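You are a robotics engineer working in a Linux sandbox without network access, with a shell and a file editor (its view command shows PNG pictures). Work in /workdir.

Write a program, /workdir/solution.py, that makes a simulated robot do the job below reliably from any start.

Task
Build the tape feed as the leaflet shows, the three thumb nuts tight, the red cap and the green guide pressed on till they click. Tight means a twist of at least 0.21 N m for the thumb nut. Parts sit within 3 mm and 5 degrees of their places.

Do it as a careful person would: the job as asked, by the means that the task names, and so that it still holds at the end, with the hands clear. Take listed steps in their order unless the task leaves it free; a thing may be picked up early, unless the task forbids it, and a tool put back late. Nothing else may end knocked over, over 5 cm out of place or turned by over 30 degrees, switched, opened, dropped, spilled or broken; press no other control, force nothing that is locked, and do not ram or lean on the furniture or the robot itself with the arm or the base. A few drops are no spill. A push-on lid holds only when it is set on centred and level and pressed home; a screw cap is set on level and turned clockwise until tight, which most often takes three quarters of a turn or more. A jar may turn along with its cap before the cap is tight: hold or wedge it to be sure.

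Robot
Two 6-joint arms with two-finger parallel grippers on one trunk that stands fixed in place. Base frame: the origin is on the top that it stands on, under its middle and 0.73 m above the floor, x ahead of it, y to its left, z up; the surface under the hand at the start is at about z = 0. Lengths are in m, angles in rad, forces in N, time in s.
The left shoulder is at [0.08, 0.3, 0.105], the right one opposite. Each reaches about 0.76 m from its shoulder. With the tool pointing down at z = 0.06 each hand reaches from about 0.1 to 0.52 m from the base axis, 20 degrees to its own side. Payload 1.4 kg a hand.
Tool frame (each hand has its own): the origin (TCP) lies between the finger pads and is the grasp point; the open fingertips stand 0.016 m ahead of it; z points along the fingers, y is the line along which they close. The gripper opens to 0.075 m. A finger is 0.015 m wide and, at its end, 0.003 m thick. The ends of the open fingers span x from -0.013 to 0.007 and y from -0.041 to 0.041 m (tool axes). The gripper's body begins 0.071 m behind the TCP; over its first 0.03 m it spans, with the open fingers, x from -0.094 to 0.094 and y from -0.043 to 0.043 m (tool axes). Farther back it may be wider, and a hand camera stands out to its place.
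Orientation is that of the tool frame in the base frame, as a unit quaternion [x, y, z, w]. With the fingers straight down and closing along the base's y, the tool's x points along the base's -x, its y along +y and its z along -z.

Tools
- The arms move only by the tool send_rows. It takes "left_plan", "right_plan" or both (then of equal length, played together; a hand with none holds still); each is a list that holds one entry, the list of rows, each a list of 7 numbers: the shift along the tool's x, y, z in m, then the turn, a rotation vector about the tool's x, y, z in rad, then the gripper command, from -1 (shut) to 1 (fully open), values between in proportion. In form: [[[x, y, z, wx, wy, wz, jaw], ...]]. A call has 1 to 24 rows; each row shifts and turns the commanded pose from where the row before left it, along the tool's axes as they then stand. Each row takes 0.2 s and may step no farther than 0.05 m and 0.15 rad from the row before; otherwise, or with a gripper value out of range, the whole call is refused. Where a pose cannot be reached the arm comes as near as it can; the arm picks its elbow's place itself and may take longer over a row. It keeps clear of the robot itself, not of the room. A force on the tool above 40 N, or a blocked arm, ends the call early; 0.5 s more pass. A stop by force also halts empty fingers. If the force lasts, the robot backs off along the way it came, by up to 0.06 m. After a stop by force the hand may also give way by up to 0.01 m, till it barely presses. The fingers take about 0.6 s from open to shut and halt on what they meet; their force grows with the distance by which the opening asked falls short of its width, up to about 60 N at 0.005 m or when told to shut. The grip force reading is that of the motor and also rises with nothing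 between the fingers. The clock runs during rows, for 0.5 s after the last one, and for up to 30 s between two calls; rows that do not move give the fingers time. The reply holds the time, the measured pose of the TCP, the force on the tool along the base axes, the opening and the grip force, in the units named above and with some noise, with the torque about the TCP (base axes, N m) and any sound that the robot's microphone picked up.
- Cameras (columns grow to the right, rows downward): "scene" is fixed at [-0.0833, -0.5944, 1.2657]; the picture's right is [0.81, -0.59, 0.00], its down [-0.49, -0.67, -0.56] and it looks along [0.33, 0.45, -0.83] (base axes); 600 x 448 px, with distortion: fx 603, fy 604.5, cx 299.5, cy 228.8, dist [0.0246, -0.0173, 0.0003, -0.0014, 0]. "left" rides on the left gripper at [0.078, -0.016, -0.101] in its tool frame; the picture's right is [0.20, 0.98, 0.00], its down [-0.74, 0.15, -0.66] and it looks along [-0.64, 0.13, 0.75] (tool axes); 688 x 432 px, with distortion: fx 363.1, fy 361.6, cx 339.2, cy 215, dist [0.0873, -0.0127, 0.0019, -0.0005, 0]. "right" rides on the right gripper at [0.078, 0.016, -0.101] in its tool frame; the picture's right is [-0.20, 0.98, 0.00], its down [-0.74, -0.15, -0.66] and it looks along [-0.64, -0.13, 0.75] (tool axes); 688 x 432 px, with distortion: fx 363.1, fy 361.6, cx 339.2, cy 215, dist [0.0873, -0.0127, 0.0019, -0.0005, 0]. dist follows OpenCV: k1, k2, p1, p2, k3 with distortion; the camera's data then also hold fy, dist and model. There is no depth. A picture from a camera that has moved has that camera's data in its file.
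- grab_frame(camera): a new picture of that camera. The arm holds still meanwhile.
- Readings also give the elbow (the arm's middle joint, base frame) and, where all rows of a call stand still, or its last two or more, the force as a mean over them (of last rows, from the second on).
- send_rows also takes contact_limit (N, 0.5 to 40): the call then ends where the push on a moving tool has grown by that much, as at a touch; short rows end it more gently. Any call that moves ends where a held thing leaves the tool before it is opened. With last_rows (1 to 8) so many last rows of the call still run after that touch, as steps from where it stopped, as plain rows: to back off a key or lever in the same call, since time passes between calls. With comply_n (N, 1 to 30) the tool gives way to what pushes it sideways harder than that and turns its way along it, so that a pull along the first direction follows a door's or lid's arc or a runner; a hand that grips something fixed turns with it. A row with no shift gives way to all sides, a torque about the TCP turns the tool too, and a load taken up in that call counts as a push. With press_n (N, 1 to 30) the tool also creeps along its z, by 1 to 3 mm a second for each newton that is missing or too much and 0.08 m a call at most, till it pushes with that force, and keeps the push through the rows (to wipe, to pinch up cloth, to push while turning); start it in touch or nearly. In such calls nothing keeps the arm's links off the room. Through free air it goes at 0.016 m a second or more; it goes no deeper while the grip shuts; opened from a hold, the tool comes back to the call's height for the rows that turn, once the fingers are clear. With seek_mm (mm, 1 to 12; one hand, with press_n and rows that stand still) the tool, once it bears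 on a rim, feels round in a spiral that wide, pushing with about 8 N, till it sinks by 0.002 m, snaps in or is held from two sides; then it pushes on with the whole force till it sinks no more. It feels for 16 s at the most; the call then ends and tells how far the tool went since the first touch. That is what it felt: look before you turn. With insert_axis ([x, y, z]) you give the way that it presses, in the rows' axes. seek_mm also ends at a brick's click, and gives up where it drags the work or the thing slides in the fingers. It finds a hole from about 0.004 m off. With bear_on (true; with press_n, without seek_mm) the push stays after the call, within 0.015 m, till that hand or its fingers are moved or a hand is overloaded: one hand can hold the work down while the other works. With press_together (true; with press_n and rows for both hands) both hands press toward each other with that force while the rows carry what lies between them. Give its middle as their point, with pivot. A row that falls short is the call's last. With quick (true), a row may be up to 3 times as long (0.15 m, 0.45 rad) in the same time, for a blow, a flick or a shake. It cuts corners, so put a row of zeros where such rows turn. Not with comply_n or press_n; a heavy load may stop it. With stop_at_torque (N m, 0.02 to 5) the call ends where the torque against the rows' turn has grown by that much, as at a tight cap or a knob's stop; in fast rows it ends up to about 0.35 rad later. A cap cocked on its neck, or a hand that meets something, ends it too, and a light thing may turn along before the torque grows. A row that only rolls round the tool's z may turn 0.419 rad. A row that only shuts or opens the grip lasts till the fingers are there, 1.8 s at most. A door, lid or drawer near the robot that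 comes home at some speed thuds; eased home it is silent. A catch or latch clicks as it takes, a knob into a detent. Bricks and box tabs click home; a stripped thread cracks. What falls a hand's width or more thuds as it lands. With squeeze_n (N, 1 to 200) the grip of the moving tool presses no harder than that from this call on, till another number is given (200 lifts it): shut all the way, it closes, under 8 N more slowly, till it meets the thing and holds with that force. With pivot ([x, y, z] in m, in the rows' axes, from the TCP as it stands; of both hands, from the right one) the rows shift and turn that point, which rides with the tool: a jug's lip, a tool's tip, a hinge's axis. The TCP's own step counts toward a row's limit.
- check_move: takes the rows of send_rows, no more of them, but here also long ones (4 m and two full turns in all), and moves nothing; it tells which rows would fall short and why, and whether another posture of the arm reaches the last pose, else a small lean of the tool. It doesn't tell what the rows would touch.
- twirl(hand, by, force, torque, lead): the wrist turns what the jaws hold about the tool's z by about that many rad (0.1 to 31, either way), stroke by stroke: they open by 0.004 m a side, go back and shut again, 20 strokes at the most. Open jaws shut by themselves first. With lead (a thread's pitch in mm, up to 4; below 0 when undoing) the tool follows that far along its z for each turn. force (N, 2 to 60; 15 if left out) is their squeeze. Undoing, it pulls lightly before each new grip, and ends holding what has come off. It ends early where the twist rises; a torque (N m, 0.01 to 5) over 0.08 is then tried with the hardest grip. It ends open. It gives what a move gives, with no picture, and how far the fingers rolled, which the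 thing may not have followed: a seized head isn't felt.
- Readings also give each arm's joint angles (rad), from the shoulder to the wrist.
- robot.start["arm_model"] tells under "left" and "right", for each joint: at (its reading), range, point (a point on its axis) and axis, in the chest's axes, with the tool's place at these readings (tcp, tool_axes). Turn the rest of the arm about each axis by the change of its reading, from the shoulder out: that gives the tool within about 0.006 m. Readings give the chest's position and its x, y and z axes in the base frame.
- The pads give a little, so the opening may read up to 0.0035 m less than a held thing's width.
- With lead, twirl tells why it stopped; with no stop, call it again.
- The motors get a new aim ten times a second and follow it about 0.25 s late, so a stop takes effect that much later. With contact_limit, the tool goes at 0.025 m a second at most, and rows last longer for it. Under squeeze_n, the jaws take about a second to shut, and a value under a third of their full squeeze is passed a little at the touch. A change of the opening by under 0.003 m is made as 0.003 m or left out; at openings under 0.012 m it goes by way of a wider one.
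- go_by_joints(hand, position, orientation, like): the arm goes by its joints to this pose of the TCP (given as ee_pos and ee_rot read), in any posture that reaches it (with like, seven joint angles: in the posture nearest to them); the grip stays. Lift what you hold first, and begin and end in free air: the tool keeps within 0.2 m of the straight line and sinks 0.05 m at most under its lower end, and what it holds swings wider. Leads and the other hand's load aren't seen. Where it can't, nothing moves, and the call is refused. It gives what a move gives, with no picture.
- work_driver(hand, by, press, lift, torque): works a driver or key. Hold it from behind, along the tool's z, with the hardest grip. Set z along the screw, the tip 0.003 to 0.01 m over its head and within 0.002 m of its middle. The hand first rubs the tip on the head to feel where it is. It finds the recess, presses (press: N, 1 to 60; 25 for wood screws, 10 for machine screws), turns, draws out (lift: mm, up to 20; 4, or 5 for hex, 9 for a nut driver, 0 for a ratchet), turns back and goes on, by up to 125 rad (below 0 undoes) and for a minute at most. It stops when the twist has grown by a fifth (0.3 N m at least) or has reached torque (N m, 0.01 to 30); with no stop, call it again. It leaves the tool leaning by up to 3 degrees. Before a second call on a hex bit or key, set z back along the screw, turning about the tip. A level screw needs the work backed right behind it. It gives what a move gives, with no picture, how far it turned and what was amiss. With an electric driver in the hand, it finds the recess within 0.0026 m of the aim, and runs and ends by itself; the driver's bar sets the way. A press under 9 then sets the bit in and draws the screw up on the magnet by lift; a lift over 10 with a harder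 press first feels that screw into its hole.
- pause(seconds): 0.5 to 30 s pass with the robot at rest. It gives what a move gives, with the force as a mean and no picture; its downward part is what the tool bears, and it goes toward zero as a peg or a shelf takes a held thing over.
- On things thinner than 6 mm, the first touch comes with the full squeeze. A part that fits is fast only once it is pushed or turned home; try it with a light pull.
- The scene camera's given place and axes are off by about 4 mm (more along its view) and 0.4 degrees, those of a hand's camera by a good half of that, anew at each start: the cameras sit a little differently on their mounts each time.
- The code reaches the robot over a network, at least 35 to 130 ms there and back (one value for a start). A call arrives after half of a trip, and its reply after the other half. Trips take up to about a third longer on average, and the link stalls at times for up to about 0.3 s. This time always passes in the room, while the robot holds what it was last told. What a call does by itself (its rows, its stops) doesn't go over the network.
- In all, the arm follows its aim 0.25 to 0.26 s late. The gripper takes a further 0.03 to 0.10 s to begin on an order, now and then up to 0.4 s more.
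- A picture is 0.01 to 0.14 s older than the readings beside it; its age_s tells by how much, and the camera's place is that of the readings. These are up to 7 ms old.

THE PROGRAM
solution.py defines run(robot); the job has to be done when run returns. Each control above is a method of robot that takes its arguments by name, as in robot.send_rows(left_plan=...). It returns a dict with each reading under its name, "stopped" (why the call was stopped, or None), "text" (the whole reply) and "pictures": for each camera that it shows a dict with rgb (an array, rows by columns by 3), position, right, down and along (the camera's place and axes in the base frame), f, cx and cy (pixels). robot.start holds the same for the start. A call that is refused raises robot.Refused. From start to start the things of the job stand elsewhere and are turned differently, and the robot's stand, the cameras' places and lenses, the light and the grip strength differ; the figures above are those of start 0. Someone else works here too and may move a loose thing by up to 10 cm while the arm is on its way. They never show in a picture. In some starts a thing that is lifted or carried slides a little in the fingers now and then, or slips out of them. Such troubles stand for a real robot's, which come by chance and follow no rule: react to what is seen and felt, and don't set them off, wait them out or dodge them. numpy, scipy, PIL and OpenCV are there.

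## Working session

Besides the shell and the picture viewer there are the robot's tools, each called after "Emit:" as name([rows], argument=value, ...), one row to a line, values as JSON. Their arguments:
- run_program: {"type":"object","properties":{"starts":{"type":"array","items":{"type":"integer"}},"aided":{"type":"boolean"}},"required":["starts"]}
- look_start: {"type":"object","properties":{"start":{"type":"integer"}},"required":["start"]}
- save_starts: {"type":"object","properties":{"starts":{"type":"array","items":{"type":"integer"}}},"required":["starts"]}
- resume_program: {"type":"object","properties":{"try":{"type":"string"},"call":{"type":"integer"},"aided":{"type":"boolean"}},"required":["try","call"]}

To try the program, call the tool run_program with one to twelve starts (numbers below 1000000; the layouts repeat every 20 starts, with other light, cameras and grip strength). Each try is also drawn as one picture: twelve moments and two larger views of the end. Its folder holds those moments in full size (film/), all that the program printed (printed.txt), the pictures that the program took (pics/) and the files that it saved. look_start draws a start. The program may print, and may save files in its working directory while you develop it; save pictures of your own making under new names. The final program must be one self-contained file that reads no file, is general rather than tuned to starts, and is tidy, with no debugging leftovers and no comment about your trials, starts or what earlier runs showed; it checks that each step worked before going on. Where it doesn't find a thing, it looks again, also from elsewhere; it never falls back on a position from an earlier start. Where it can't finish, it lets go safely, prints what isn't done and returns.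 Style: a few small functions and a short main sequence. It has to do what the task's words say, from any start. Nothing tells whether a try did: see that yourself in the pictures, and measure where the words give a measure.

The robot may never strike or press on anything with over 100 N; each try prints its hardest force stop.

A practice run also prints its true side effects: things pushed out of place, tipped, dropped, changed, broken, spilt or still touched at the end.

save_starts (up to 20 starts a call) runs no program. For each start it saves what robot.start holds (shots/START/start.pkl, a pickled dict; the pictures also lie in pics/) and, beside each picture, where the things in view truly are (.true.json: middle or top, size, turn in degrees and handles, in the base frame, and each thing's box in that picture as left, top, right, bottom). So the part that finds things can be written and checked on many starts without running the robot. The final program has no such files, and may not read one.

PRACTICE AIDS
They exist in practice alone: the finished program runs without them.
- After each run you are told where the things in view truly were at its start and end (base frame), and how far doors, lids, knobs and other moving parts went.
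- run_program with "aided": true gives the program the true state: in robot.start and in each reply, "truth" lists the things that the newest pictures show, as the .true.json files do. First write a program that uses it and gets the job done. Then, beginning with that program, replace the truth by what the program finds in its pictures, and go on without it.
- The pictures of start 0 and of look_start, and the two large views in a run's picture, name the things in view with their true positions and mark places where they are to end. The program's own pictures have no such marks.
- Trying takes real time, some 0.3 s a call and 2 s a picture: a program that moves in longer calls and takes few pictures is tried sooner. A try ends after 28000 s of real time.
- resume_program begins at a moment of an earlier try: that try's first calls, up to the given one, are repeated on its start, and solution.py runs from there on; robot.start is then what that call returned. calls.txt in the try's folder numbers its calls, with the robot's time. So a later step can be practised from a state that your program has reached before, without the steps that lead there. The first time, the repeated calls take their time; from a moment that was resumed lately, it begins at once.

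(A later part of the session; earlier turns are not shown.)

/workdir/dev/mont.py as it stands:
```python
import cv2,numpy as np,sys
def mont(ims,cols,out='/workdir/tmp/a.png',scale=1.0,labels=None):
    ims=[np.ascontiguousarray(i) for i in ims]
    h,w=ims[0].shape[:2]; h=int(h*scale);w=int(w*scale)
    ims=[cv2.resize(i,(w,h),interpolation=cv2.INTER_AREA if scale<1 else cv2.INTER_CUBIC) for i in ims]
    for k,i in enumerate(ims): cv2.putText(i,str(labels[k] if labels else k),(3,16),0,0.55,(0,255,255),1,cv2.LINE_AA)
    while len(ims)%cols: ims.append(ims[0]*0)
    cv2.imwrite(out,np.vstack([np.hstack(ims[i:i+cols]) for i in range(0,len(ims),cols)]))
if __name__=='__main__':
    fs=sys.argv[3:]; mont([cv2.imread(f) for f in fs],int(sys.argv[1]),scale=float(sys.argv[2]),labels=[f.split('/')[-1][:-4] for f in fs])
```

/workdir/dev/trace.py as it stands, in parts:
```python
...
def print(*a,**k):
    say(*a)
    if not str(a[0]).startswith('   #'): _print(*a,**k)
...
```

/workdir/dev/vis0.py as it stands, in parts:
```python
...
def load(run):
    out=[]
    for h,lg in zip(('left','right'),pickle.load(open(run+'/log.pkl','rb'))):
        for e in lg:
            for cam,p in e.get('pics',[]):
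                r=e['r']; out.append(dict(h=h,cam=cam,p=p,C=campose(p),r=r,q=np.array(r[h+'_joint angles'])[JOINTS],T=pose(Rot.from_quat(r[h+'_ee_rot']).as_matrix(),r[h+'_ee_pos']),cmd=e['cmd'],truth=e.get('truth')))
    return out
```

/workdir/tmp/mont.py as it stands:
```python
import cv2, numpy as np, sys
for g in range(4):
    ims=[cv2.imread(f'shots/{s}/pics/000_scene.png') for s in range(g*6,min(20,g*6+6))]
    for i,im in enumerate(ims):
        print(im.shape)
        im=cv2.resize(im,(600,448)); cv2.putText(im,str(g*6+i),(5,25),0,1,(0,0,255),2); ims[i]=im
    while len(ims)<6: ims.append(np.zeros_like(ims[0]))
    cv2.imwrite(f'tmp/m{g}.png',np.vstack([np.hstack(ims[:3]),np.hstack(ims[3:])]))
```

```bash
cd /workdir; grep -v -e align -e settle runs/017_start1/log.txt | cut -c1-190 | sed -n 211,420p
```

```text
  #630 lower to 32.3 [ 0.4 -0.5  0.9] F [0.6, -0.1, -0.6] w 24.0
     in hand [-0.3 -1.3 -0.1] [ 1.3 -0.1  0.2] sup 0.73 true?
  #632 lower to 0.0 [-0.6 -0.7 25.6] F [-1.3, -1.4, 15.3] w 24.0
  #636 seat [0.1 0.1 0.2] lean 0.3 sup 0.90 true?
#637 t1270 wall1570 rubber roller cost 0.2 left at [ -25. -227.] yaw -75 lean 11 lift 0.0 op 46 sl 0.42 | at [-11. -48.] yaw -90 lean 12 lift 0.0 op 37 sl 0.50 
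  gripped: moved [-0.2 -0.4  0.1] score 0.83 w 28.8 hold-nominal [-0.1  0.2 -4. ]
     in hand [ 0.6 -0.8 -0.6] [ 2.4 -0.4 -0.5] sup 0.62 true?
     in hand [ 0.4 -0.8 -0.2] [ 2.5 -0.5 -0.5] sup 0.67 true?
  #654 lower to 37.8 [-1.  -0.9  3.7] F [0.9, -1.1, 1.5] w 28.8
  #655 SPIRAL True [-1.  -0.1 -7.1]
     in hand [ 0.5 -0.8 -0.4] [ 2.4 -0.5 -0.5] sup 0.68 true?
  #657 lower to 0.0 [-1.4  0.5  1.8] F [-0.1, 1.0, 0.2] w 28.8
  #660 seat [0.6 0.2 1.1] lean 1.2 sup 0.76 true?
#661 t1321 wall1631 guide roller cost 0.5 left at [ -66. -291.] yaw 180 lean 12 lift 0.0 op 46 sl 0.18 | at [ 11. -13.] yaw -135 lean 11 lift 0.0 op 37 sl 0.45 
  gripped: moved [-0.5  0.1  0.1] score 1.00 w 28.8 hold-nominal [-1.6  0.  -3.7]
     in hand [-2.9 -0.8  1.9] [1.6 2.  0.6] sup 0.66 true?
     in hand [-2.8 -0.8  1.7] [1.8 2.1 0.7] sup 0.63 true?
  #684 lower to 31.9 [ 0.5 -0.9  3.9] F [-0.6, 0.1, 0.2] w 28.8
  #685 SPIRAL False [ 1.  -0.6 -2.9]
     in hand [-2.8 -0.8  1.7] [1.7 1.8 0.7] sup 0.65 true?
     in hand [-2.9 -0.7  1.8] [1.7 2.1 0.7] sup 0.63 true?
  #696 lower to 31.9 [-0.2  0.2  2.8] F [-0.7, -0.5, 0.7] w 28.8
  #697 SPIRAL True [-1.8 -0.8 -8.2]
     in hand [-3.2 -0.8  2.3] [1.5 1.9 0.6] sup 0.62 true?
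  #699 lower to 0.0 [-2.2  0.8  7.4] F [-2.2, -1.3, 1.3] w 28.8
  #703 seat [-0.2  0.1  1.6] lean 0.3 sup 0.80 true?
#704 t625 wall1738 guide roller cost 0.8 right at [ -35. -368.] yaw 15 lean 23 lift 0.0 op 46 sl 0.66 | at [ 11. -83.] yaw 75 lean 23 lift 0.0 op 37 sl 0.63 
  gripped: moved [1.4 0.8 0.3] score 0.84 w 28.8 hold-nominal [ 0.8  0.2 -0.5]
     in hand [-0.3 -0.1  0. ] [-0.5  0.9  0.2] sup 0.67 true?
     in hand [-0.2 -0.1 -0.1] [-0.2  0.9  0. ] sup 0.66 true?
  #727 lower to 31.9 [2.1 0.1 4.8] F [0.4, -0.5, 0.6] w 28.8
  #728 SPIRAL True [ 2.1 -0.2 -6.3]
     in hand [-0.3 -0.1 -0. ] [-0.5  1.   0.2] sup 0.71 true?
  #730 lower to 0.0 [2.2 0.5 3.3] F [2.1, 1.6, 0.7] w 28.8
  #734 seat [-0.2  0.3  1.3] lean 1.1 sup 0.68 true?
#735 t1480 wall1811 sleeve cost 1.0 right at [ 205. -306.] yaw 15 lean 19 lift 0.0 op 32 sl 0.41 | at [ 0. 22.] yaw 75 lean 34 lift 0.0 op 23 sl 0.64 
Trying anew: the sleeve does not lie as expected.
#738 t1485 wall1818 sleeve cost 1.2 right at [ 160. -255.] yaw 64 lean 35 lift 0.0 op 32 sl 0.81 | at [ 0. 22.] yaw 75 lean 34 lift 0.0 op 23 sl 0.64 
  gripped: moved [ 0.1  0.9 -0.1] score 0.83 w 14.1 hold-nominal [ 0.3  0.5 -1.5]
     in hand [-0.5 -0.   1.5] [ 0.  -0.5  0. ] sup 1.00 true?
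     in hand [-0.7 -0.   1.8] [ 0.1 -0.1 -0. ] sup 0.91 true?
  #756 lower to 49.0 [2.6 0.6 4.2] F [0.5, -2.3, 1.7] w 13.8
  #757 SPIRAL True [ 1.9  0.5 -7.1]
     in hand [-0.6 -0.   1.6] [ 0.2  0.  -0.1] sup 0.89 true?
  #759 lower to 0.0 [ 2.7  0.3 -0.1] F [-0.1, -0.6, -0.9] w 13.8
  #762 seat [-0.3  0.4  0.8] lean 0.8 sup 0.74 true?
#763 t1537 wall1872 sleeve cost 0.4 right at [ 160. -314.] yaw 16 lean 12 lift 0.0 op 32 sl 0.35 | at [   0. -118.] yaw 45 lean 12 lift 0.0 op 23 sl 0.42 
  gripped: moved [ 0.3 -1.5 -0. ] score 0.90 w 14.1 hold-nominal [0.7 0.2 0.5]
     in hand [-0.3 -0.   0.8] [-0.   0.2 -0. ] sup 0.92 true?
     in hand [-0.3 -0.   0.7] [0.  0.1 0. ] sup 0.90 true?
  #784 lower to 49.0 [ 1.  -0.1  4.5] F [1.5, 1.6, 2.5] w 14.1
  #785 SPIRAL True [ 1.6 -0.3 -6.7]
     in hand [-0.4 -0.1  0.9] [0.  0.2 0. ] sup 0.89 true?
  #787 lower to 0.0 [ 1.2 -0.1  0.3] F [-1.7, -2.2, -0.9] w 14.1
  #790 seat [-0.1  0.6  1.1] lean 0.2 sup 0.78 true?
#791 t1596 wall1945 bridge cost 0.7 right at [  85. -316.] yaw 90 lean 23 lift 0.0 op 60 sl 0.52 | at [  0. -48.] yaw 90 lean 23 lift 0.0 op 51 sl 0.46 
  gripped: moved [-0.3 -0.7  0.5] score 0.85 w 43.5 hold-nominal [-0.   0.2 -1. ]
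   #802 send_rows {'stopped': 'stopped in row 4 (right hand): the held thing left the tool; the commanded pose is now the measured one', 'stopped in row 4 (right hand)': 'the held thing left
Trying anew: stopped in row 4 (right hand): the held thing left the tool; the commanded pose is now the measured one.
Trying anew: the bridge is not in the fingers.
  #804 PEER [  83.9 -287.6    0. ] 35
#807 t1624 wall1973 bridge cost 0.6 right at [  79. -317.] yaw 87 lean 23 lift 0.0 op 60 sl 0.55 | at [  0. -48.] yaw 90 lean 23 lift 0.0 op 51 sl 0.46 
  gripped: moved [-0.3  1.2  0.1] score 0.81 w 43.5 hold-nominal [-0.  -0.5 -0.7]
     in hand [-0.1  0.1  0.9] [-0.3 -0.1  0.2] sup 0.87 true?
     in hand [-0.1  0.   0.8] [-0.3 -1.   0.2] sup 0.85 true?
  #829 lower to 11.0 [1.5 0.5 0.6] F [0.2, 2.0, -1.1] w 43.5
     in hand [-0.1  0.1  0.9] [-0.2 -1.4  0.2] sup 0.87 true?
  #831 lower to 0.0 [2.4 0.2 1.4] F [2.0, 1.9, -0.2] w 43.5
  #834 seat [-0.9  0.3  1.2] lean 0.3 sup 0.83 true?
  #835 PEER [  79.1 -316.9   29.7] 20
  #838 PEER [ 100. -300.    0.] 20
  #841 PEER [ 100. -450.    0.] 20
  #844 PEER [ 100. -150.    0.] 20
  #847 PEER [-130. -300.    0.] 20
  #850 PEER [-130. -450.    0.] 20
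  #853 PEER [-130. -150.    0.] 20
  #856 PEER [100.  -0.   0.] 20
#863 t1732 wall2082 thumb nut cost 0.4 left at [172.  23.] yaw -119 lean 0 lift 0.0 op 45 sl 0.24 | at [  0. 108.] yaw -30 lean 0 lift 0.0 op 36 sl 0.30 
  gripped: moved [-0.5 -0.  -0.2] score 0.92 w 27.5 hold-nominal [ 0.   0.1 -1. ]
     in hand [-3.2 -0.8  3.3] [ 0.3 -2.6 -0. ] sup 0.58 true?
     in hand [-3.4 -0.8  3.5] [ 0.4 -2.3 -0. ] sup 0.56 true?
  #888 lower to 3.3 [0.6 0.4 2.7] F [1.3, 0.3, 2.2] w 27.2
  #891 thread True
   #960 send_rows {'stopped': 'stopped in row 7 (left hand): the torque grew by the amount asked; the commanded pose is now the measured one', 'stopped in row 7 (left hand)': 'the torque gre
  #973 tight True 0.54
  #976 seat [-0.1 -0.1  0.8] lean 0.2 sup 0.73 true?
#977 t2022 wall2527 thumb nut cost 0.7 left at [ 130. -114.] yaw 75 lean 0 lift 0.0 op 45 sl 0.15 | at [ 0. 22.] yaw 60 lean 0 lift 0.0 op 36 sl 0.31 
  gripped: moved [ 0.1 -0.4 -0.1] score 0.88 w 27.2 hold-nominal [0.2 0.7 1.3]
     in hand [-3.4 -0.9  6. ] [0.2 0.4 0.2] sup 0.62 true?
     in hand [ 0.2 -0.5 -0.5] [0.5 0.7 0.5] sup 0.80 true?
     in hand [ 0.1 -0.5 -0.4] [0.4 0.7 0.5] sup 0.87 true?
  #1002 lower to 3.0 [ 1.2 -0.7  4.5] F [1.8, -0.8, 2.2] w 26.9
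  #1005 thread True
   #1068 send_rows {'stopped': 'stopped in row 5 (left hand): the torque grew by the amount asked; the commanded pose is now the measured one', 'stopped in row 5 (left hand)': 'the torque gr
  #1076 tight True 0.41
  #1079 seat [0.2 0.2 0.1] lean 1.1 sup 0.86 true?
#1080 t2289 wall2856 thumb nut cost 3.4 left at [189. 377.] yaw 61 lean 23 lift 0.0 op 45 sl 0.47 | at [-130.    0.] yaw 30 lean 23 lift 0.0 op 36 sl 0.54 SPARE
  gripped: moved [-0.9 -0.2 -0.2] score 0.92 w 27.2 hold-nominal [0.6 1.  0.5]
     in hand [-3.5 -0.8  4.9] [-0.1 -1.6  0.3] sup 0.83 true?
     in hand [-0.1 -0.2  0.2] [ 0.1 -0.2  0.4] sup 0.90 true?
  #1099 lower to 0.0 [ 0.4 -0.3 -0.4] F [0.8, -1.0, -0.6] w 27.2
#1101 t2330 wall2892 thumb nut cost 0.3 left at [-130.    0.] yaw 60 lean 0 lift 0.0 op 45 sl 0.35 | at [   0. -118.] yaw 60 lean 0 lift 0.0 op 36 sl 0.22 
Trying anew: the thumb nut does not lie as expected.
#1104 t2335 wall2897 thumb nut cost 0.2 left at [-134.   -5.] yaw 61 lean 0 lift 0.0 op 45 sl 0.31 | at [   0. -118.] yaw 60 lean 0 lift 0.0 op 36 sl 0.22 
  gripped: moved [-0.5 -0.7 -0. ] score 0.94 w 27.2 hold-nominal [-0.3 -0.5  0.4]
     in hand [-4.9 -0.8  2.7] [ 0.  -2.4 -0.1] sup 0.69 true?
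     in hand [-4.8 -0.8  2.5] [ 0.2 -1.8 -0.1] sup 0.67 true?
  #1125 lower to 3.0 [ 0.8 -0.3  3.3] F [-0.5, 0.4, 0.1] w 27.2
  #1128 thread True
   #1191 send_rows {'stopped': 'stopped in row 3 (left hand): the torque grew by the amount asked; the commanded pose is now the measured one', 'stopped in row 3 (left hand)': 'the torque gr
  #1201 tight True 0.48
  #1204 seat [ 0.6 -0.   0.4] lean 2.0 sup 0.89 true?
#1205 t1724 wall3232 green guide cost 2.7 right at [ 105. -437.] yaw -120 lean 32 lift 0.0 op 42 sl 0.23 | at [   0. -152.] yaw 90 lean 57 lift 0.0 op 33 sl 0.70 
Trying anew: the green guide does not lie as expected.
#1210 t2606 wall3239 green guide cost 2.7 right at [ 105. -437.] yaw -121 lean 32 lift 0.0 op 42 sl 0.21 | at [   0. -152.] yaw 90 lean 57 lift 0.0 op 33 sl 0.70 
  gripped: moved [ 0.2 -0.1 -0. ] score 0.82 w 25.0 hold-nominal [-0.  -1.8  0.3]
     in hand [ 3.4 -0.2  0.5] [-0.1 -1.4 -0.1] sup 0.64 true?
     in hand [ 1.9 -0.1  2.4] [ 2.6 -1.2 -0.2] sup 0.58 true?
  #1232 lower to 3.0 [2.  2.1 4.7] F [-2.2, 0.0, -0.9] w 24.6
     in hand [ 3.5 -0.2  0.3] [-0.4 -1.3  0. ] sup 0.62 true?
  #1234 lower to 0.0 [2.5 0.7 3.3] F [-0.7, 0.2, -0.1] w 24.6
  #1237 seat [ 0.4 -0.   2. ] lean 0.4 sup 0.57 true?
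Trying anew: the green guide is not home.
#1238 t2601 wall3288 green guide cost 0.6 left at [   0. -152.] yaw -89 lean 12 lift 0.0 op 42 sl 0.45 | at [   0. -152.] yaw -90 lean 12 lift 0.0 op 42 sl 0.46 
  gripped: moved [0. 0. 0.] score 0.57 w 25.0 hold-nominal [ 0.   0.2 -1.7]
   #1250 send_rows {'heard': 'snap'}
  #1250 push (28, 10) {} False [-2.1 -1.4 -3.8] F [-0.9, 1.7, 21.7]
  #1253 seat NONE
  #1254 PEER [   0.  -152.    40.5] 10
   #1256 send_rows {'heard': 'pop'}
  #1257 seat NONE
  #1257 PEER [   0.  -152.    40.5] 30
  #1260 seat NONE
Trying anew: the green guide is not home.
  #1260 PEER [   0.4 -152.    42.5] 20
  #1263 PEER [ 100. -150.    0.] 20
  #1266 PEER [-130. -150.    0.] 20
  #1269 PEER [ 100. -300.    0.] 20
  #1276 PEER [100.  -0.   0.] 20
  #1283 PEER [-130. -300.    0.] 20
  #1286 PEER [-130.   -0.    0.] 20
  #1289 PEER [ 100. -450.    0.] 20
  #1295 PEER [100. 150.   0.] 20
  #1300 PEER [-130. -450.    0.] 20
  #1305 PEER [-130.  150.    0.] 20
   #1309 send_rows {'left hand out of reach, approached as far as the arm can': "row 21 (row 21: the arm would meet the robot's body; short by 0.006 m and 0.087 rad)"}
  #1310 PEER [100. 300.   0.] 20
  #1313 PEER [-130.  300.    0.] 20
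  #1316 PEER [100. 450.   0.] 20
  #1319 PEER [-130.  450.    0.] 20
#1322 t2820 wall3515 red cap cost 2.6 right at [ 236. -427.] yaw -1 lean 44 lift 2.1 op 32 sl 1.23 | at [-11. -48.] yaw 165 lean 46 lift 0.4 op 23 sl 0.36 
  gripped: moved [-0.   0.3  0.7] score 0.80 w 15.0 hold-nominal [-0.  -3.9 -0.3]
     in hand [ 0.   0.1 -0.7] [ 0.1 -0.6  0.2] sup 0.72 true?
     in hand [-0.   0.1 -0.6] [ 0.1 -0.5  0.2] sup 0.72 true?
  #1346 lower to 1.8 [1.7 1.3 7.4] F [-0.1, -2.4, -0.5] w 14.7
  #1347 SPIRAL True [ 1.8  2.1 -3.1]
     in hand [-0.1  0.1 -0.5] [-0.  -0.   0.1] sup 0.72 true?
  #1349 lower to 0.4 [3.4 1.4 3.3] F [0.5, -0.4, 0.6] w 14.7
  #1352 seat [ 0.4 -0.3  3.1] lean 0.1 sup 0.70 true?
  #1353 PEER [-11. -48.  75.] 10
  #1360 seat [ 0.2 -0.   2.7] lean 0.2 sup 1.00 true?
  #1360 PEER [-11. -48.  75.] 30
  #1363 seat [0.5 0.2 2.2] lean 0.0 sup 1.00 true?
Trying anew: the red cap is not home.
#1363 t2939 wall3626 red cap cost 0.2 left at [-10. -48.] yaw -45 lean 11 lift 0.0 op 32 sl 0.49 | at [-11. -48.] yaw -45 lean 12 lift 0.0 op 32 sl 0.50 
Trying anew: the red cap does not lie as expected.
  #1366 PEER [-10.5 -47.8  77.2] 35
  #1369 PEER [100.  -0.   0.] 35
  #1372 PEER [-130.   -0.    0.] 35
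  #1375 PEER [ 100. -150.    0.] 35
  #1378 PEER [-130. -150.    0.] 35
  #1381 PEER [100. 150.   0.] 35
  #1384 PEER [-130.  150.    0.] 35
   #1386 send_rows {'left hand out of reach, approached as far as the arm can': "row 8 (row 8: the arm would meet the robot's body; short by 0.012 m and 0.0 rad)"}
Trying anew: the hand did not get there.
  #1386 PEER [-10.5 -47.8  77.2] 20
  #1389 PEER [100.  -0.   0.] 20
  #1392 PEER [-130.   -0.    0.] 20
  #1395 PEER [ 100. -150.    0.] 20
  #1398 PEER [-130. -150.    0.] 20
  #1401 PEER [100. 150.   0.] 20
  #1404 PEER [-130.  150.    0.] 20
  #1407 PEER [ 100. -300.    0.] 20
  #1413 PEER [-130. -300.    0.] 20
  #1416 PEER [100. 300.   0.] 20
  #1422 PEER [-130.  300.    0.] 20
  #1425 PEER [ 100. -450.    0.] 20
  #1430 PEER [-130. -450.    0.] 20
  #1433 PEER [100. 450.   0.] 20
  #1438 PEER [-130.  450.    0.] 20
  #1441 PEER [-10.5 -47.8  77.2] 20
  #1445 PEER [100.  -0.   0.] 20
  #1448 PEER [-130.   -0.    0.] 20
  #1451 PEER [ 100. -150.    0.] 20
  #1454 PEER [-130. -150.    0.] 20
  #1457 PEER [100. 150.   0.] 20
  #1460 PEER [-130.  150.    0.] 20
  #1463 PEER [ 100. -300.    0.] 20
  #1469 PEER [-130. -300.    0.] 20
  #1472 PEER [100. 300.   0.] 20
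  #1478 PEER [-130.  300.    0.] 20
  #1481 PEER [ 100. -450.    0.] 20
  #1486 PEER [-130. -450.    0.] 20
  #1489 PEER [100. 450.   0.] 20
  #1494 PEER [-130.  450.    0.] 20
Trying anew: there is no way to the green guide.
  #1497 PEER [-10.5 -47.8  77.2] 0
  #1501 PEER [100.  -0.   0.] 0
  #1504 PEER [-130.   -0.    0.] 0
  #1507 PEER [ 100. -150.    0.] 0
```

View /workdir/runs/017_start1/film.png

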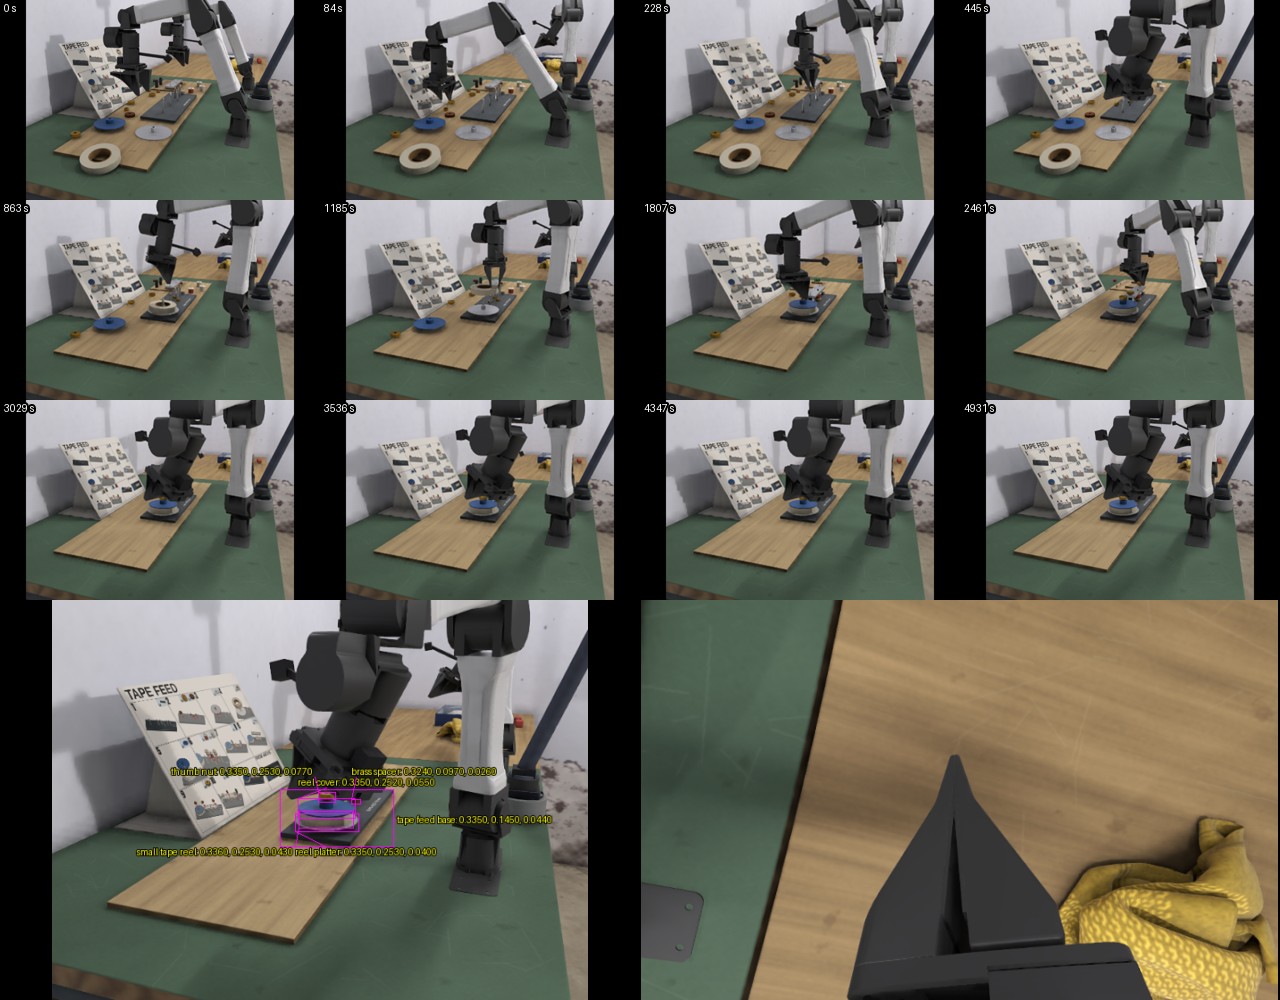

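```bash
cd /workdir; cat dev/sv.py dev/lib.py; sed -n 1245,1262p runs/017_start1/calls.txt; cat runs/017_start1/printed.txt | tail -12
```

```text
# usage: sv.py run half scale n n n ...  -> tmp/a.png crops round the tool's pad (half=0: whole picture)
from lib import *
run=glob.glob('/workdir/runs/'+sys.argv[1]+'*')[0]; half=int(sys.argv[2]); sc=float(sys.argv[3]); ns=[int(a) for a in sys.argv[4:]]
V=run_views(run,ns); ims=[]
for n in ns:
    v=V[n]; allb=placed(FIXTURE)+bodies_of(v.built)
    im=overlay(v,allb if not os.environ.get('NO') else [],bodies_of(v.held+v.loose),scale=sc,col=(255,255,0),gamma=.7)
    if not os.environ.get('NO'): overlay(v,bodies_of(v.held+v.loose),allb,scale=sc,im=im)
    if half: im=crop(v,im,(v.tool@pose((0,0,float(os.environ.get('Z',.025)))))[:3,3],half,sc).copy()
    cv2.putText(im,str(n),(5,20),0,.7,(0,0,255),2); ims.append(im)
cols=max(1,min(len(ims),1500//ims[0].shape[1]))
while len(ims)%cols: ims.append(np.zeros_like(ims[0]))
cv2.imwrite('/workdir/tmp/a.png',np.vstack([np.hstack(ims[i:i+cols]) for i in range(0,len(ims),cols)]))
import glob,pickle,sys,json,os,time
sys.path.insert(0,'/workdir/dev')
for _f in sorted(glob.glob('/workdir/dev/src/*.py')): exec(compile(open(_f).read(),_f,'exec'))
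from mont import mont
np.set_printoptions(precision=2,suppress=True,linewidth=200)
def overlay(view,bodies,blockers=(),scale=2,im=None,col=(255,0,255),gamma=.8):
    if im is None: im=cv2.resize((255*(np.clip(view.rgb,0,255)/255)**gamma).astype(np.uint8)[...,::-1],None,fx=scale,fy=scale,interpolation=cv2.INTER_CUBIC)
    if bodies:
        pts=view.outline(bodies,blockers)[0]
        for u in view.project(pts): cv2.circle(im,tuple(int(16*((a+.5)*scale-.5)) for a in u),12,col,-1,cv2.LINE_AA,4)
    return im
def crop(view,im,point,half=60,scale=2):
    u=(view.project(np.array(point,float))*scale).astype(int); h=int(half*scale); im=cv2.copyMakeBorder(im,h,h,h,h,cv2.BORDER_CONSTANT); u=np.clip(u,0,np.array(im.shape[1::-1])-2*h)
    return im[u[1]:u[1]+2*h,u[0]:u[0]+2*h]
def picture(run,n,cam,meta):
    f=sorted(glob.glob(f'{run}/pics/*_{cam}.png'))
    for x in f:
        j=json.load(open(x[:-3]+'json'))
        if np.allclose(j['position'],meta['position'],atol=1e-9) and np.allclose(j['right'],meta['right'],atol=1e-9) and abs(j.get('age_s',0)-meta.get('age_s',0))<1e-9:
            return dict(meta,rgb=cv2.imread(x)[...,::-1].copy())
    raise KeyError((n,cam))
class EndOfLog(Exception): pass
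class Replay:
    class Refused(Exception): pass
    def __init__(s,run):
        s.run=run; s.start,s.log=pickle.load(open(run+'/rec.pkl','rb')); s.n=0
    def __getattr__(s,name):
        def call(**kw):
            if s.n>=len(s.log): raise EndOfLog()
            nm,k0,r=s.log[s.n]; s.n+=1
            if nm!=name: raise EndOfLog(f'diverged at {s.n}: {name} vs {nm}')
            if isinstance(r,str): raise s.Refused(r)
            if name=='grab_frame': r=dict(r,pictures={c:picture(s.run,s.n,c,m) for c,m in r['pictures'].items()})
            return r
        return call
    def truth(s):
        out=[]
        for r in [s.start]+[l[2] for l in s.log if not isinstance(l[2],str)]:
            for t in r.get('truth') or []:
                if not any(o['name']==t['name'] and norm(np.subtract(o['centre'],t['centre']))<.005 for o in out): out.append(t)
        return out
def logged_views(run):
    """arms, [(arm, view)] from a recorded run, without running the program."""
    rb=Replay(run); arms={h:Arm(rb,h) for h in('left','right')}; out=[]
    while rb.n<len(rb.log):
        name,kw,r=rb.log[rb.n]
        if name=='grab_frame': a=arms[kw['camera']]; v=a.snap(); v.n=rb.n; out.append((a,v)); continue
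        rb.n+=1
        if isinstance(r,str): continue
        for h,a in arms.items():
            a.note(r)
            if name=='go_by_joints' and kw['hand']==h: a.command=a.chain.joints(pose(kw['position'],Rotation.from_quat(kw['orientation']).as_matrix()))
            elif name=='send_rows' and h+'_plan' in kw:
                T=a.chain.forward(a.command)
                for row in kw[h+'_plan'][0]: T=T@step(np.array(row[:6]))
                a.command=a.chain.joints(T)
                if np.abs(a.command-a.q).max()>.04: a.command=a.q
    return rb,arms,out
SURVEYS=sorted(['/workdir/runs/010_start21']+glob.glob('/workdir/runs/01[12]_*'),key=lambda r:r[-2:])
def survey_data(n):
    F,F0,V,T=pickle.load(open(f'/workdir/tmp/survey{n}.pkl','rb'))
    for v in V: v.rgb=v.rgb.astype(np.float32)
    return F,F0,V,T
import io
class _U(pickle.Unpickler):
    def find_class(s,m,n): return globals()[n] if n in('Bench','Arm','Chain','Part','Solid','Match','Seat') else super().find_class(m,n)
    def persistent_load(s,p): return {k.name:k for k in KINDS+[RUBBER]}[p[1]] if p[0]=='k' else LEAFLET if p[0]=='l' else None
def loads(b): return _U(io.BytesIO(b)).load()
def run_views(run,which=None):
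    """{call number: View} of a traced run, with .loose/.built/.held parts"""
    start,log=pickle.load(open(run+'/rec.pkl','rb')); out={}
    metas=[(r['pictures'],) for n,k,r in log if n=='grab_frame']
    for b in pickle.load(open(run+'/views.pkl','rb')):
        d=loads(b)
        if which is not None and d['n'] not in which: continue
        meta=next(m[d['side']] for m, in metas if d['side'] in m and norm(np.array(m[d['side']]['position'])-d['read'][:3,3])<1e-9)
        v=View(picture(run,d['n'],d['side'],meta),d['gain']); v.camera,v.tool,v.width,v.posture,v.side,v.n=d['camera'],d['tool'],d['width'],d['posture'],d['side'],d['n']
        v.hand=fingers(v.width,v.tool)
        for k in('loose','built','held'): setattr(v,k,[Part(*x) for x in d[k]])
        out[d['n']]=v
    return out
1245 2679.8 s grab_frame
1246 2683.0 s send_rows
1247 2685.4 s send_rows
1248 2687.2 s send_rows
1249 2688.4 s send_rows
1250 2691.1 s send_rows
1251 2692.3 s send_rows
1252 2693.9 s send_rows
1253 2694.0 s grab_frame
1254 2696.4 s send_rows
1255 2697.3 s go_by_joints
1256 2700.4 s send_rows
1257 2700.5 s grab_frame
1258 2701.6 s go_by_joints
1259 2704.7 s send_rows
1260 2704.8 s grab_frame
1261 2705.8 s go_by_joints
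1262 2708.2 s send_rows
Trying anew: the red cap does not lie as expected.
Trying anew: the hand did not get there.
Trying anew: there is no way to the green guide.
Trying anew: there is no way to the green guide.
Trying anew: the hand did not get there.
Trying anew: there is no way to the green guide.
Trying anew: there is no way to the green guide.
Trying anew: the hand did not get there.
Trying anew: there is no way to the green guide.
Trying anew: there is no way to the green guide.
Trying anew: the hand did not get there.
Not built in: green guide, red cap.
```

```bash
cd /workdir/dev; export OMP_NUM_THREADS=1 OPENBLAS_NUM_THREADS=1; python3 - <<'E'
import pickle
s,log=pickle.load(open('/workdir/runs/017_start1/rec.pkl','rb'))
for n in range(1246,1260):
    nm,k,r=log[n-1]
    print(n,nm,{a:b for a,b in k.items() if 'plan' not in a and a not in('like','orientation')}, len(k.get('left_plan',[[]])[0]), '' if nm=='grab_frame' else (r['left_ee_pos'],r['left_width'],r['left_wrist_force'],r.get('heard')))
print(log[1249][2]['text'])
print(list(log[1244][2].keys()))
E
python3 sv.py 017_start1 0 1 1237 1245 1253 1257 1260 1352
```

```text
1246 send_rows {} 9 ([0.3339, 0.0027, 0.0927], 0.0422, [-0.7, 0.8, -1.5], None)
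1247 send_rows {} 9 ([0.3344, 0.0004, 0.091], 0.0422, [-0.4, 0.7, 0.0], None)
1248 send_rows {} 6 ([0.3367, -0.0005, 0.0582], 0.0422, [-1.7, 1.8, -0.1], None)
1249 send_rows {'squeeze_n': 55} 2 ([0.3343, -0.0003, 0.0586], 0.025, [-0.5, 0.7, 0.5], None)
1250 send_rows {'press_n': 28, 'insert_axis': [0.20900966539988378, 0.010528873119713898, 0.9778568926996718]} 10 ([0.3326, -0.0013, 0.0545], 0.0246, [-0.9, 1.7, 21.7], 'snap')
1251 send_rows {} 2 ([0.3344, -0.0033, 0.0375], 0.0326, [-0.9, 3.6, 13.8], None)
1252 send_rows {} 5 ([0.3344, -0.0038, 0.0376], 0.0326, [-0.9, 2.6, 10.8], None)
1253 grab_frame {'camera': 'left'} 0 
1254 send_rows {} 8 ([0.3365, -0.0052, 0.0432], 0.0326, [-0.9, 1.4, 0.1], None)
1255 go_by_joints {'hand': 'left', 'position': [0.3365000000000001, -0.00520000000000007, 0.0432000000000001]} 0 ([0.3366, -0.0051, 0.0435], 0.0326, [0.2, -0.8, 0.2], None)
1256 send_rows {} 11 ([0.3228, 0.0098, 0.1347], 0.025, [0.1, 0.3, -0.8], 'pop')
1257 grab_frame {'camera': 'left'} 0 
1258 go_by_joints {'hand': 'left', 'position': [0.3236542260036737, 0.010024179906856424, 0.13460661425162715]} 0 ([0.3226, 0.0099, 0.1345], 0.025, [0.0, -0.1, -0.6], None)
1259 send_rows {} 11 ([0.3347, 0.0424, 0.1289], 0.025, [0.2, -0.6, -0.1], None)
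t: 2691.1
left_ee_pos: [0.3326, -0.0013, 0.0545]
left_ee_rot: [0.683, 0.718, -0.104, 0.088]
left_wrist_force: [-0.9, 1.7, 21.7]
left_mean force: [0.19, 0.83, 15.24]
left_torque: [0.23, 0.47, -0.1]
left_width: 0.0246
left_grip_force: 55.0
left_joint angles: [0.822, 0.49, 0.0, 1.475, 0.984, 1.374, -0.681]
left_elbow: [0.1581, 0.1941, 0.3379]
right_ee_pos: [0.2784, -0.5554, 0.1864]
right_ee_rot: [0.933, 0.256, 0.253, 0.027]
right_wrist_force: [0.1, 1.4, -0.4]
right_mean force: [-0.24, 1.08, -0.48]
right_torque: [-0.06, -0.02, 0.02]
right_width: 0.0
right_grip_force: 42.0
right_joint angles: [-1.223, 0.11, 0.0, 1.632, 1.293, 1.066, 1.41]
right_elbow: [0.0771, -0.3461, 0.367]
left joints allow a turn about the tool's z of: [1.396, -2.793]
chest position: [-0.0002, 0.0001, 0.1053]
chest axes: [[1.0, 0.0, 0.0002], [0.0, 1.0, 0.0], [-0.0002, 0.0, 1.0]]
heard: snap
['stopped', 'text', 'taken', 'truth', 'pictures']
```

View /workdir/tmp/a.png

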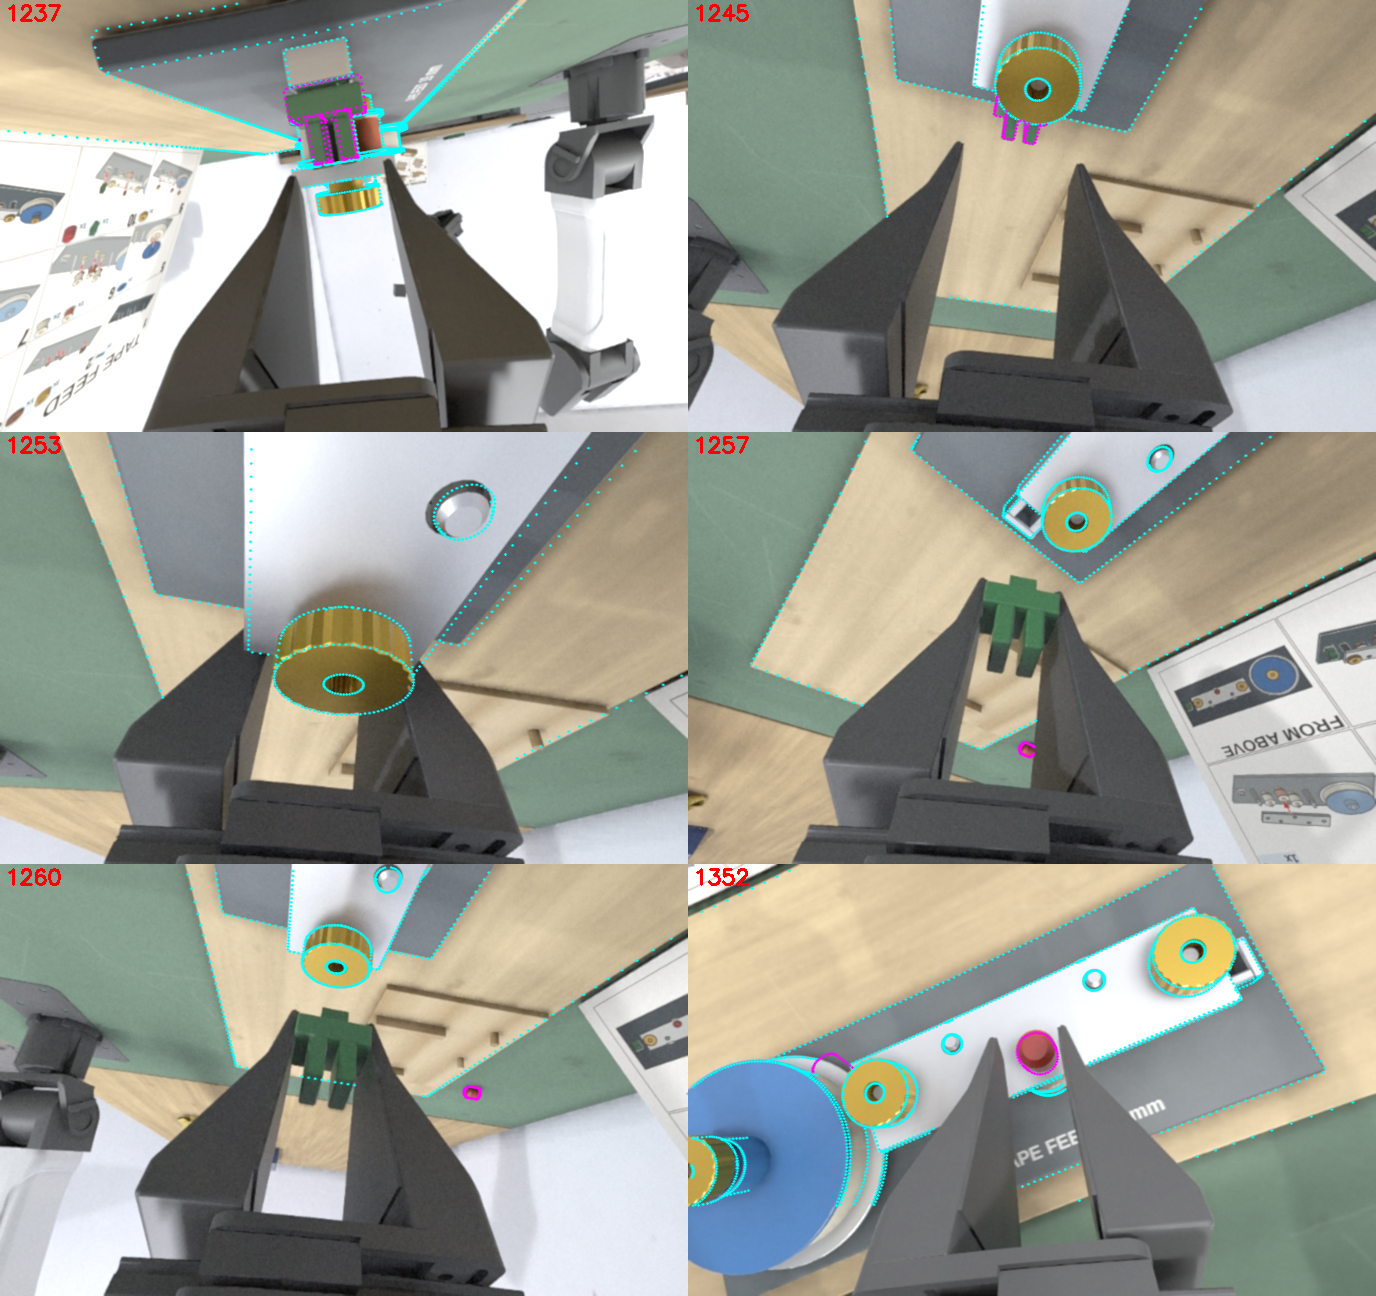

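```bash
cd /workdir/dev; export OMP_NUM_THREADS=1 OPENBLAS_NUM_THREADS=1; grep -n -e align -e "in hand" ../runs/017_start1/log.txt | sed -n 1,40p | cut -c1-120; ls -la --time-style=full-iso ../runs/011_start*/rec.pkl ../runs/011_start20/solution.py ../runs/012_start*/rec.pkl ../runs/012_start22/solution.py| awk '{print $7,$9}'; tail -1 ../runs/011_start20/calls.txt
```

```text
2:  #35 align [ 0.4  0.3  0.4 -0.6  1.2 -0.4] sup 0.78 len 778
7:  #42 align [-0.1  0.  -1.4  3.3  0.9 -0. ] sup 0.78 len 763
11:  #51 align [ 3.3  1.   1.  -2.3 -0.2  2.4] sup 0.81 len 334
13:  #54 align [-0.2 -0.1  0.1 -0.1  0.3 -0.1] sup 0.74 len 747
16:  #61 align [ 2.4  2.1 -0.1 -4.3  4.1 -1.4] sup 0.70 len 1903
17:     in hand [-6.1 -0.3  6.2] [0.3 0.  0.4] sup 0.56 true?
18:  #64 align [ 1.   0.8 -0.4 -1.2  2.5 -0.2] sup 0.75 len 1694
19:     in hand [-1.  -0.4  1.4] [ 0.5 -1.5  0.7] sup 0.66 true?
21:  #69 align [-0.1  0.3 -0.1 -1.2  0.  -4.2] sup 0.51 len 1848
22:     in hand [-1.  -0.4  1.4] [ 0.4 -1.3  0.6] sup 0.63 true?
25:  #75 align [-0.   0.2 -0.   0.5  0.3  0.8] sup 0.73 len 1826
26:     in hand [-1.  -0.4  1.4] [ 0.4 -1.   0.6] sup 0.66 true?
29:  #80 align [ 0.1  0.  -0.   0.2  0.9 -0.3] sup 0.72 len 1768
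32:  #84 align [-0.   0.4 -0.4 -1.3 -0.3  0.5] sup 0.77 len 2031
35:  #87 align [-0.2  0.3 -1.  -1.8 -0.1 -0.7] sup 0.79 len 2039
39:  #90 align [ 0.9  0.2  0.4 -0.6  2.5 -0.4] sup 0.95 len 152
41:  #93 align [ 0.1  0.7 -0.2 -3.5 -0.9  1.2] sup 0.96 len 296
43:  #96 align [ 0.9 -0.  -0.1 -0.1 -0.5 -1.5] sup 0.99 len 416
45:  #99 align [-0.2  0.  -0.1 -0.7 -1.6  0.6] sup 0.96 len 156
47:  #102 align [ 0.7 -0.   0.   0.6 -0.6 -1.1] sup 0.82 len 268
49:  #105 align [-0.8  0.7 -0.4 -2.  -2.1  0.2] sup 0.66 len 1301
51:  #108 align [ 0.4  0.1 -0.6 -0.5 -0.9 -0.8] sup 0.62 len 2207
53:  #111 align [-0.6 -0.  -0.1 -0.3  0.4  0. ] sup 0.60 len 1446
56:  #118 align [ 0.6 -0.  -0.1  2.2  0.3 -0.5] sup 0.75 len 1493
57:     in hand [-1.9 -0.5  2.8] [-0.2 -0.   0.1] sup 0.58 true?
59:  #124 align [-0.2  0.3 -0.1  0.9 -1.1 -1.1] sup 0.77 len 1502
60:     in hand [-6.4 -0.5  8.3] [  0.4 -14.3   0.4] sup 0.63 true?
61:  #127 align [ 0.3 -0.3 -0.2  1.7 -0.1 -0.3] sup 0.82 len 782
62:     in hand [-6.5  0.1  4.5] [-0.  26.9 -0.1] sup 0.64 true?
63:  #130 align [ 0.1  0.7 -0.1 -0.2 -0.8 -0.5] sup 0.82 len 1155
64:     in hand [ 0.5  0.1 -0.1] [-0.2 -1.6 -0.2] sup 0.70 true?
66:  #134 align [ 0.2  0.1 -0.1  0.8 -0.7  0.3] sup 0.86 len 1141
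67:     in hand [0.3 0.1 0.3] [-0.2 -1.6 -0.2] sup 0.69 true?
70:  #141 align [ 0.1 -0.1  0.1  0.7  0.2 -0.5] sup 0.86 len 1128
71:     in hand [0.  0.1 0.6] [-0.1 -1.2 -0.2] sup 0.73 true?
74:  #146 align [ 0.   0.6  0.2 -0.  -0.2 -1.1] sup 0.81 len 1241
77:  #150 align [ 0.   0.2 -0.2 -0.2 -1.1  0.4] sup 0.85 len 1244
80:  #153 align [ 0.2  0.1  0.2  0.8 -0.4 -0.7] sup 0.80 len 1542
84:  #156 align [ 0.4  0.3 -0.1 -0.1  0.5  0.5] sup 0.72 len 1470
86:  #159 align [ 0.2 -0.3  0.1  1.4 -0.9 -1.5] sup 0.65 len 172
22:24:27.160992090 ../runs/011_start20/rec.pkl
22:23:44.107122013 ../runs/011_start20/solution.py
22:24:01.300993251 ../runs/011_start23/rec.pkl
22:24:00.148993303 ../runs/011_start24/rec.pkl
22:24:41.044991466 ../runs/011_start25/rec.pkl
22:24:02.208993210 ../runs/011_start27/rec.pkl
22:23:59.264993343 ../runs/011_start29/rec.pkl
22:24:39.808991522 ../runs/011_start31/rec.pkl
22:24:40.668991483 ../runs/011_start34/rec.pkl
22:25:00.493081672 ../runs/011_start35/rec.pkl
22:24:57.772992275 ../runs/011_start36/rec.pkl
22:37:28.665478799 ../runs/012_start22/rec.pkl
22:36:46.328548427 ../runs/012_start22/solution.py
22:37:29.164956971 ../runs/012_start26/rec.pkl
22:37:28.436957003 ../runs/012_start28/rec.pkl
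22:37:27.124957062 ../runs/012_start30/rec.pkl
22:38:20.233969354 ../runs/012_start32/rec.pkl
22:38:00.784955551 ../runs/012_start33/rec.pkl
22:37:56.224955756 ../runs/012_start37/rec.pkl
22:38:01.308955527 ../runs/012_start38/rec.pkl
22:38:02.588955470 ../runs/012_start39/rec.pkl
30 42.7 s send_rows
```

```bash
cd /workdir/dev; export OMP_NUM_THREADS=1 OPENBLAS_NUM_THREADS=1; Z=0.012 python3 sv.py 017_start1 60 4 61 69 118 124 170 239; cp ../tmp/a.png ../tmp/b.png; NO=1 Z=0.012 python3 sv.py 017_start1 60 4 61 118 170; python3 -c "
import cv2,numpy as np
cv2.imwrite('/workdir/tmp/a.png',np.vstack([cv2.imread('/workdir/tmp/a.png'),cv2.imread('/workdir/tmp/b.png')]))" || grep -n align ../runs/017_start1/log.txt | sed -n 30,60p
```

```text
Traceback (most recent call last):
  File "/workdir/dev/sv.py", line 6, in <module>
    v=V[n]; allb=placed(FIXTURE)+bodies_of(v.built)
      ~^^^
KeyError: 170
Traceback (most recent call last):
  File "/workdir/dev/sv.py", line 6, in <module>
    v=V[n]; allb=placed(FIXTURE)+bodies_of(v.built)
      ~^^^
KeyError: 170
```

```bash
cd /workdir/dev; export OMP_NUM_THREADS=1 OPENBLAS_NUM_THREADS=1; grep -B1 "in hand" ../runs/017_start1/log.txt | grep align | awk '{printf "%s ",$1}'; echo;  Z=0.012 python3 sv.py 017_start1 60 4 61 69 118 124 174 243; cp ../tmp/a.png ../tmp/b.png; NO=1 Z=0.012 python3 sv.py 017_start1 60 4 61 118 174; python3 -c "
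import cv2,numpy as np
cv2.imwrite('/workdir/tmp/a.png',np.vstack([cv2.imread('/workdir/tmp/a.png'),cv2.imread('/workdir/tmp/b.png')]))"
```

```text
#61 #64 #69 #75 #118 #124 #127 #130 #134 #141 #166 #169 #180 #183 #193 #195 #204 #206 #213 #236 #238 #245 #265 #285 #288 #292 #311 #314 #321 #324 #335 #337 #346 #350 #355 #371 #375 #382 #398 #403 #410 #431 #436 #439 #460 #462 #465 #486 #492 #497 #520 #523 #530 #551 #556 #563 #593 #597 #604 #619 #624 #631 #647 #652 #656 #674 #678 #689 #692 #698 #718 #721 #729 #748 #754 #758 #773 #779 #786 #818 #824 #830 #877 #882 #991 #994 #1000 #1092 #1095 #1114 #1120 #1221 #1227 #1233 #1336 #1340 #1348 Traceback (most recent call last):
  File "/workdir/dev/sv.py", line 6, in <module>
    v=V[n]; allb=placed(FIXTURE)+bodies_of(v.built)
      ~^^^
KeyError: 174
Traceback (most recent call last):
  File "/workdir/dev/sv.py", line 6, in <module>
    v=V[n]; allb=placed(FIXTURE)+bodies_of(v.built)
      ~^^^
KeyError: 174
```

```bash
cd /workdir/dev; export OMP_NUM_THREADS=1 OPENBLAS_NUM_THREADS=1;  Z=0.012 python3 sv.py 017_start1 60 4 61 118 166 311 877 236; cp ../tmp/a.png ../tmp/b.png; NO=1 Z=0.012 python3 sv.py 017_start1 60 4 61 166 877; python3 -c "
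import cv2,numpy as np
cv2.imwrite('/workdir/tmp/a.png',np.vstack([cv2.imread('/workdir/tmp/a.png'),cv2.imread('/workdir/tmp/b.png')]))"
```

```text
(no output)
```

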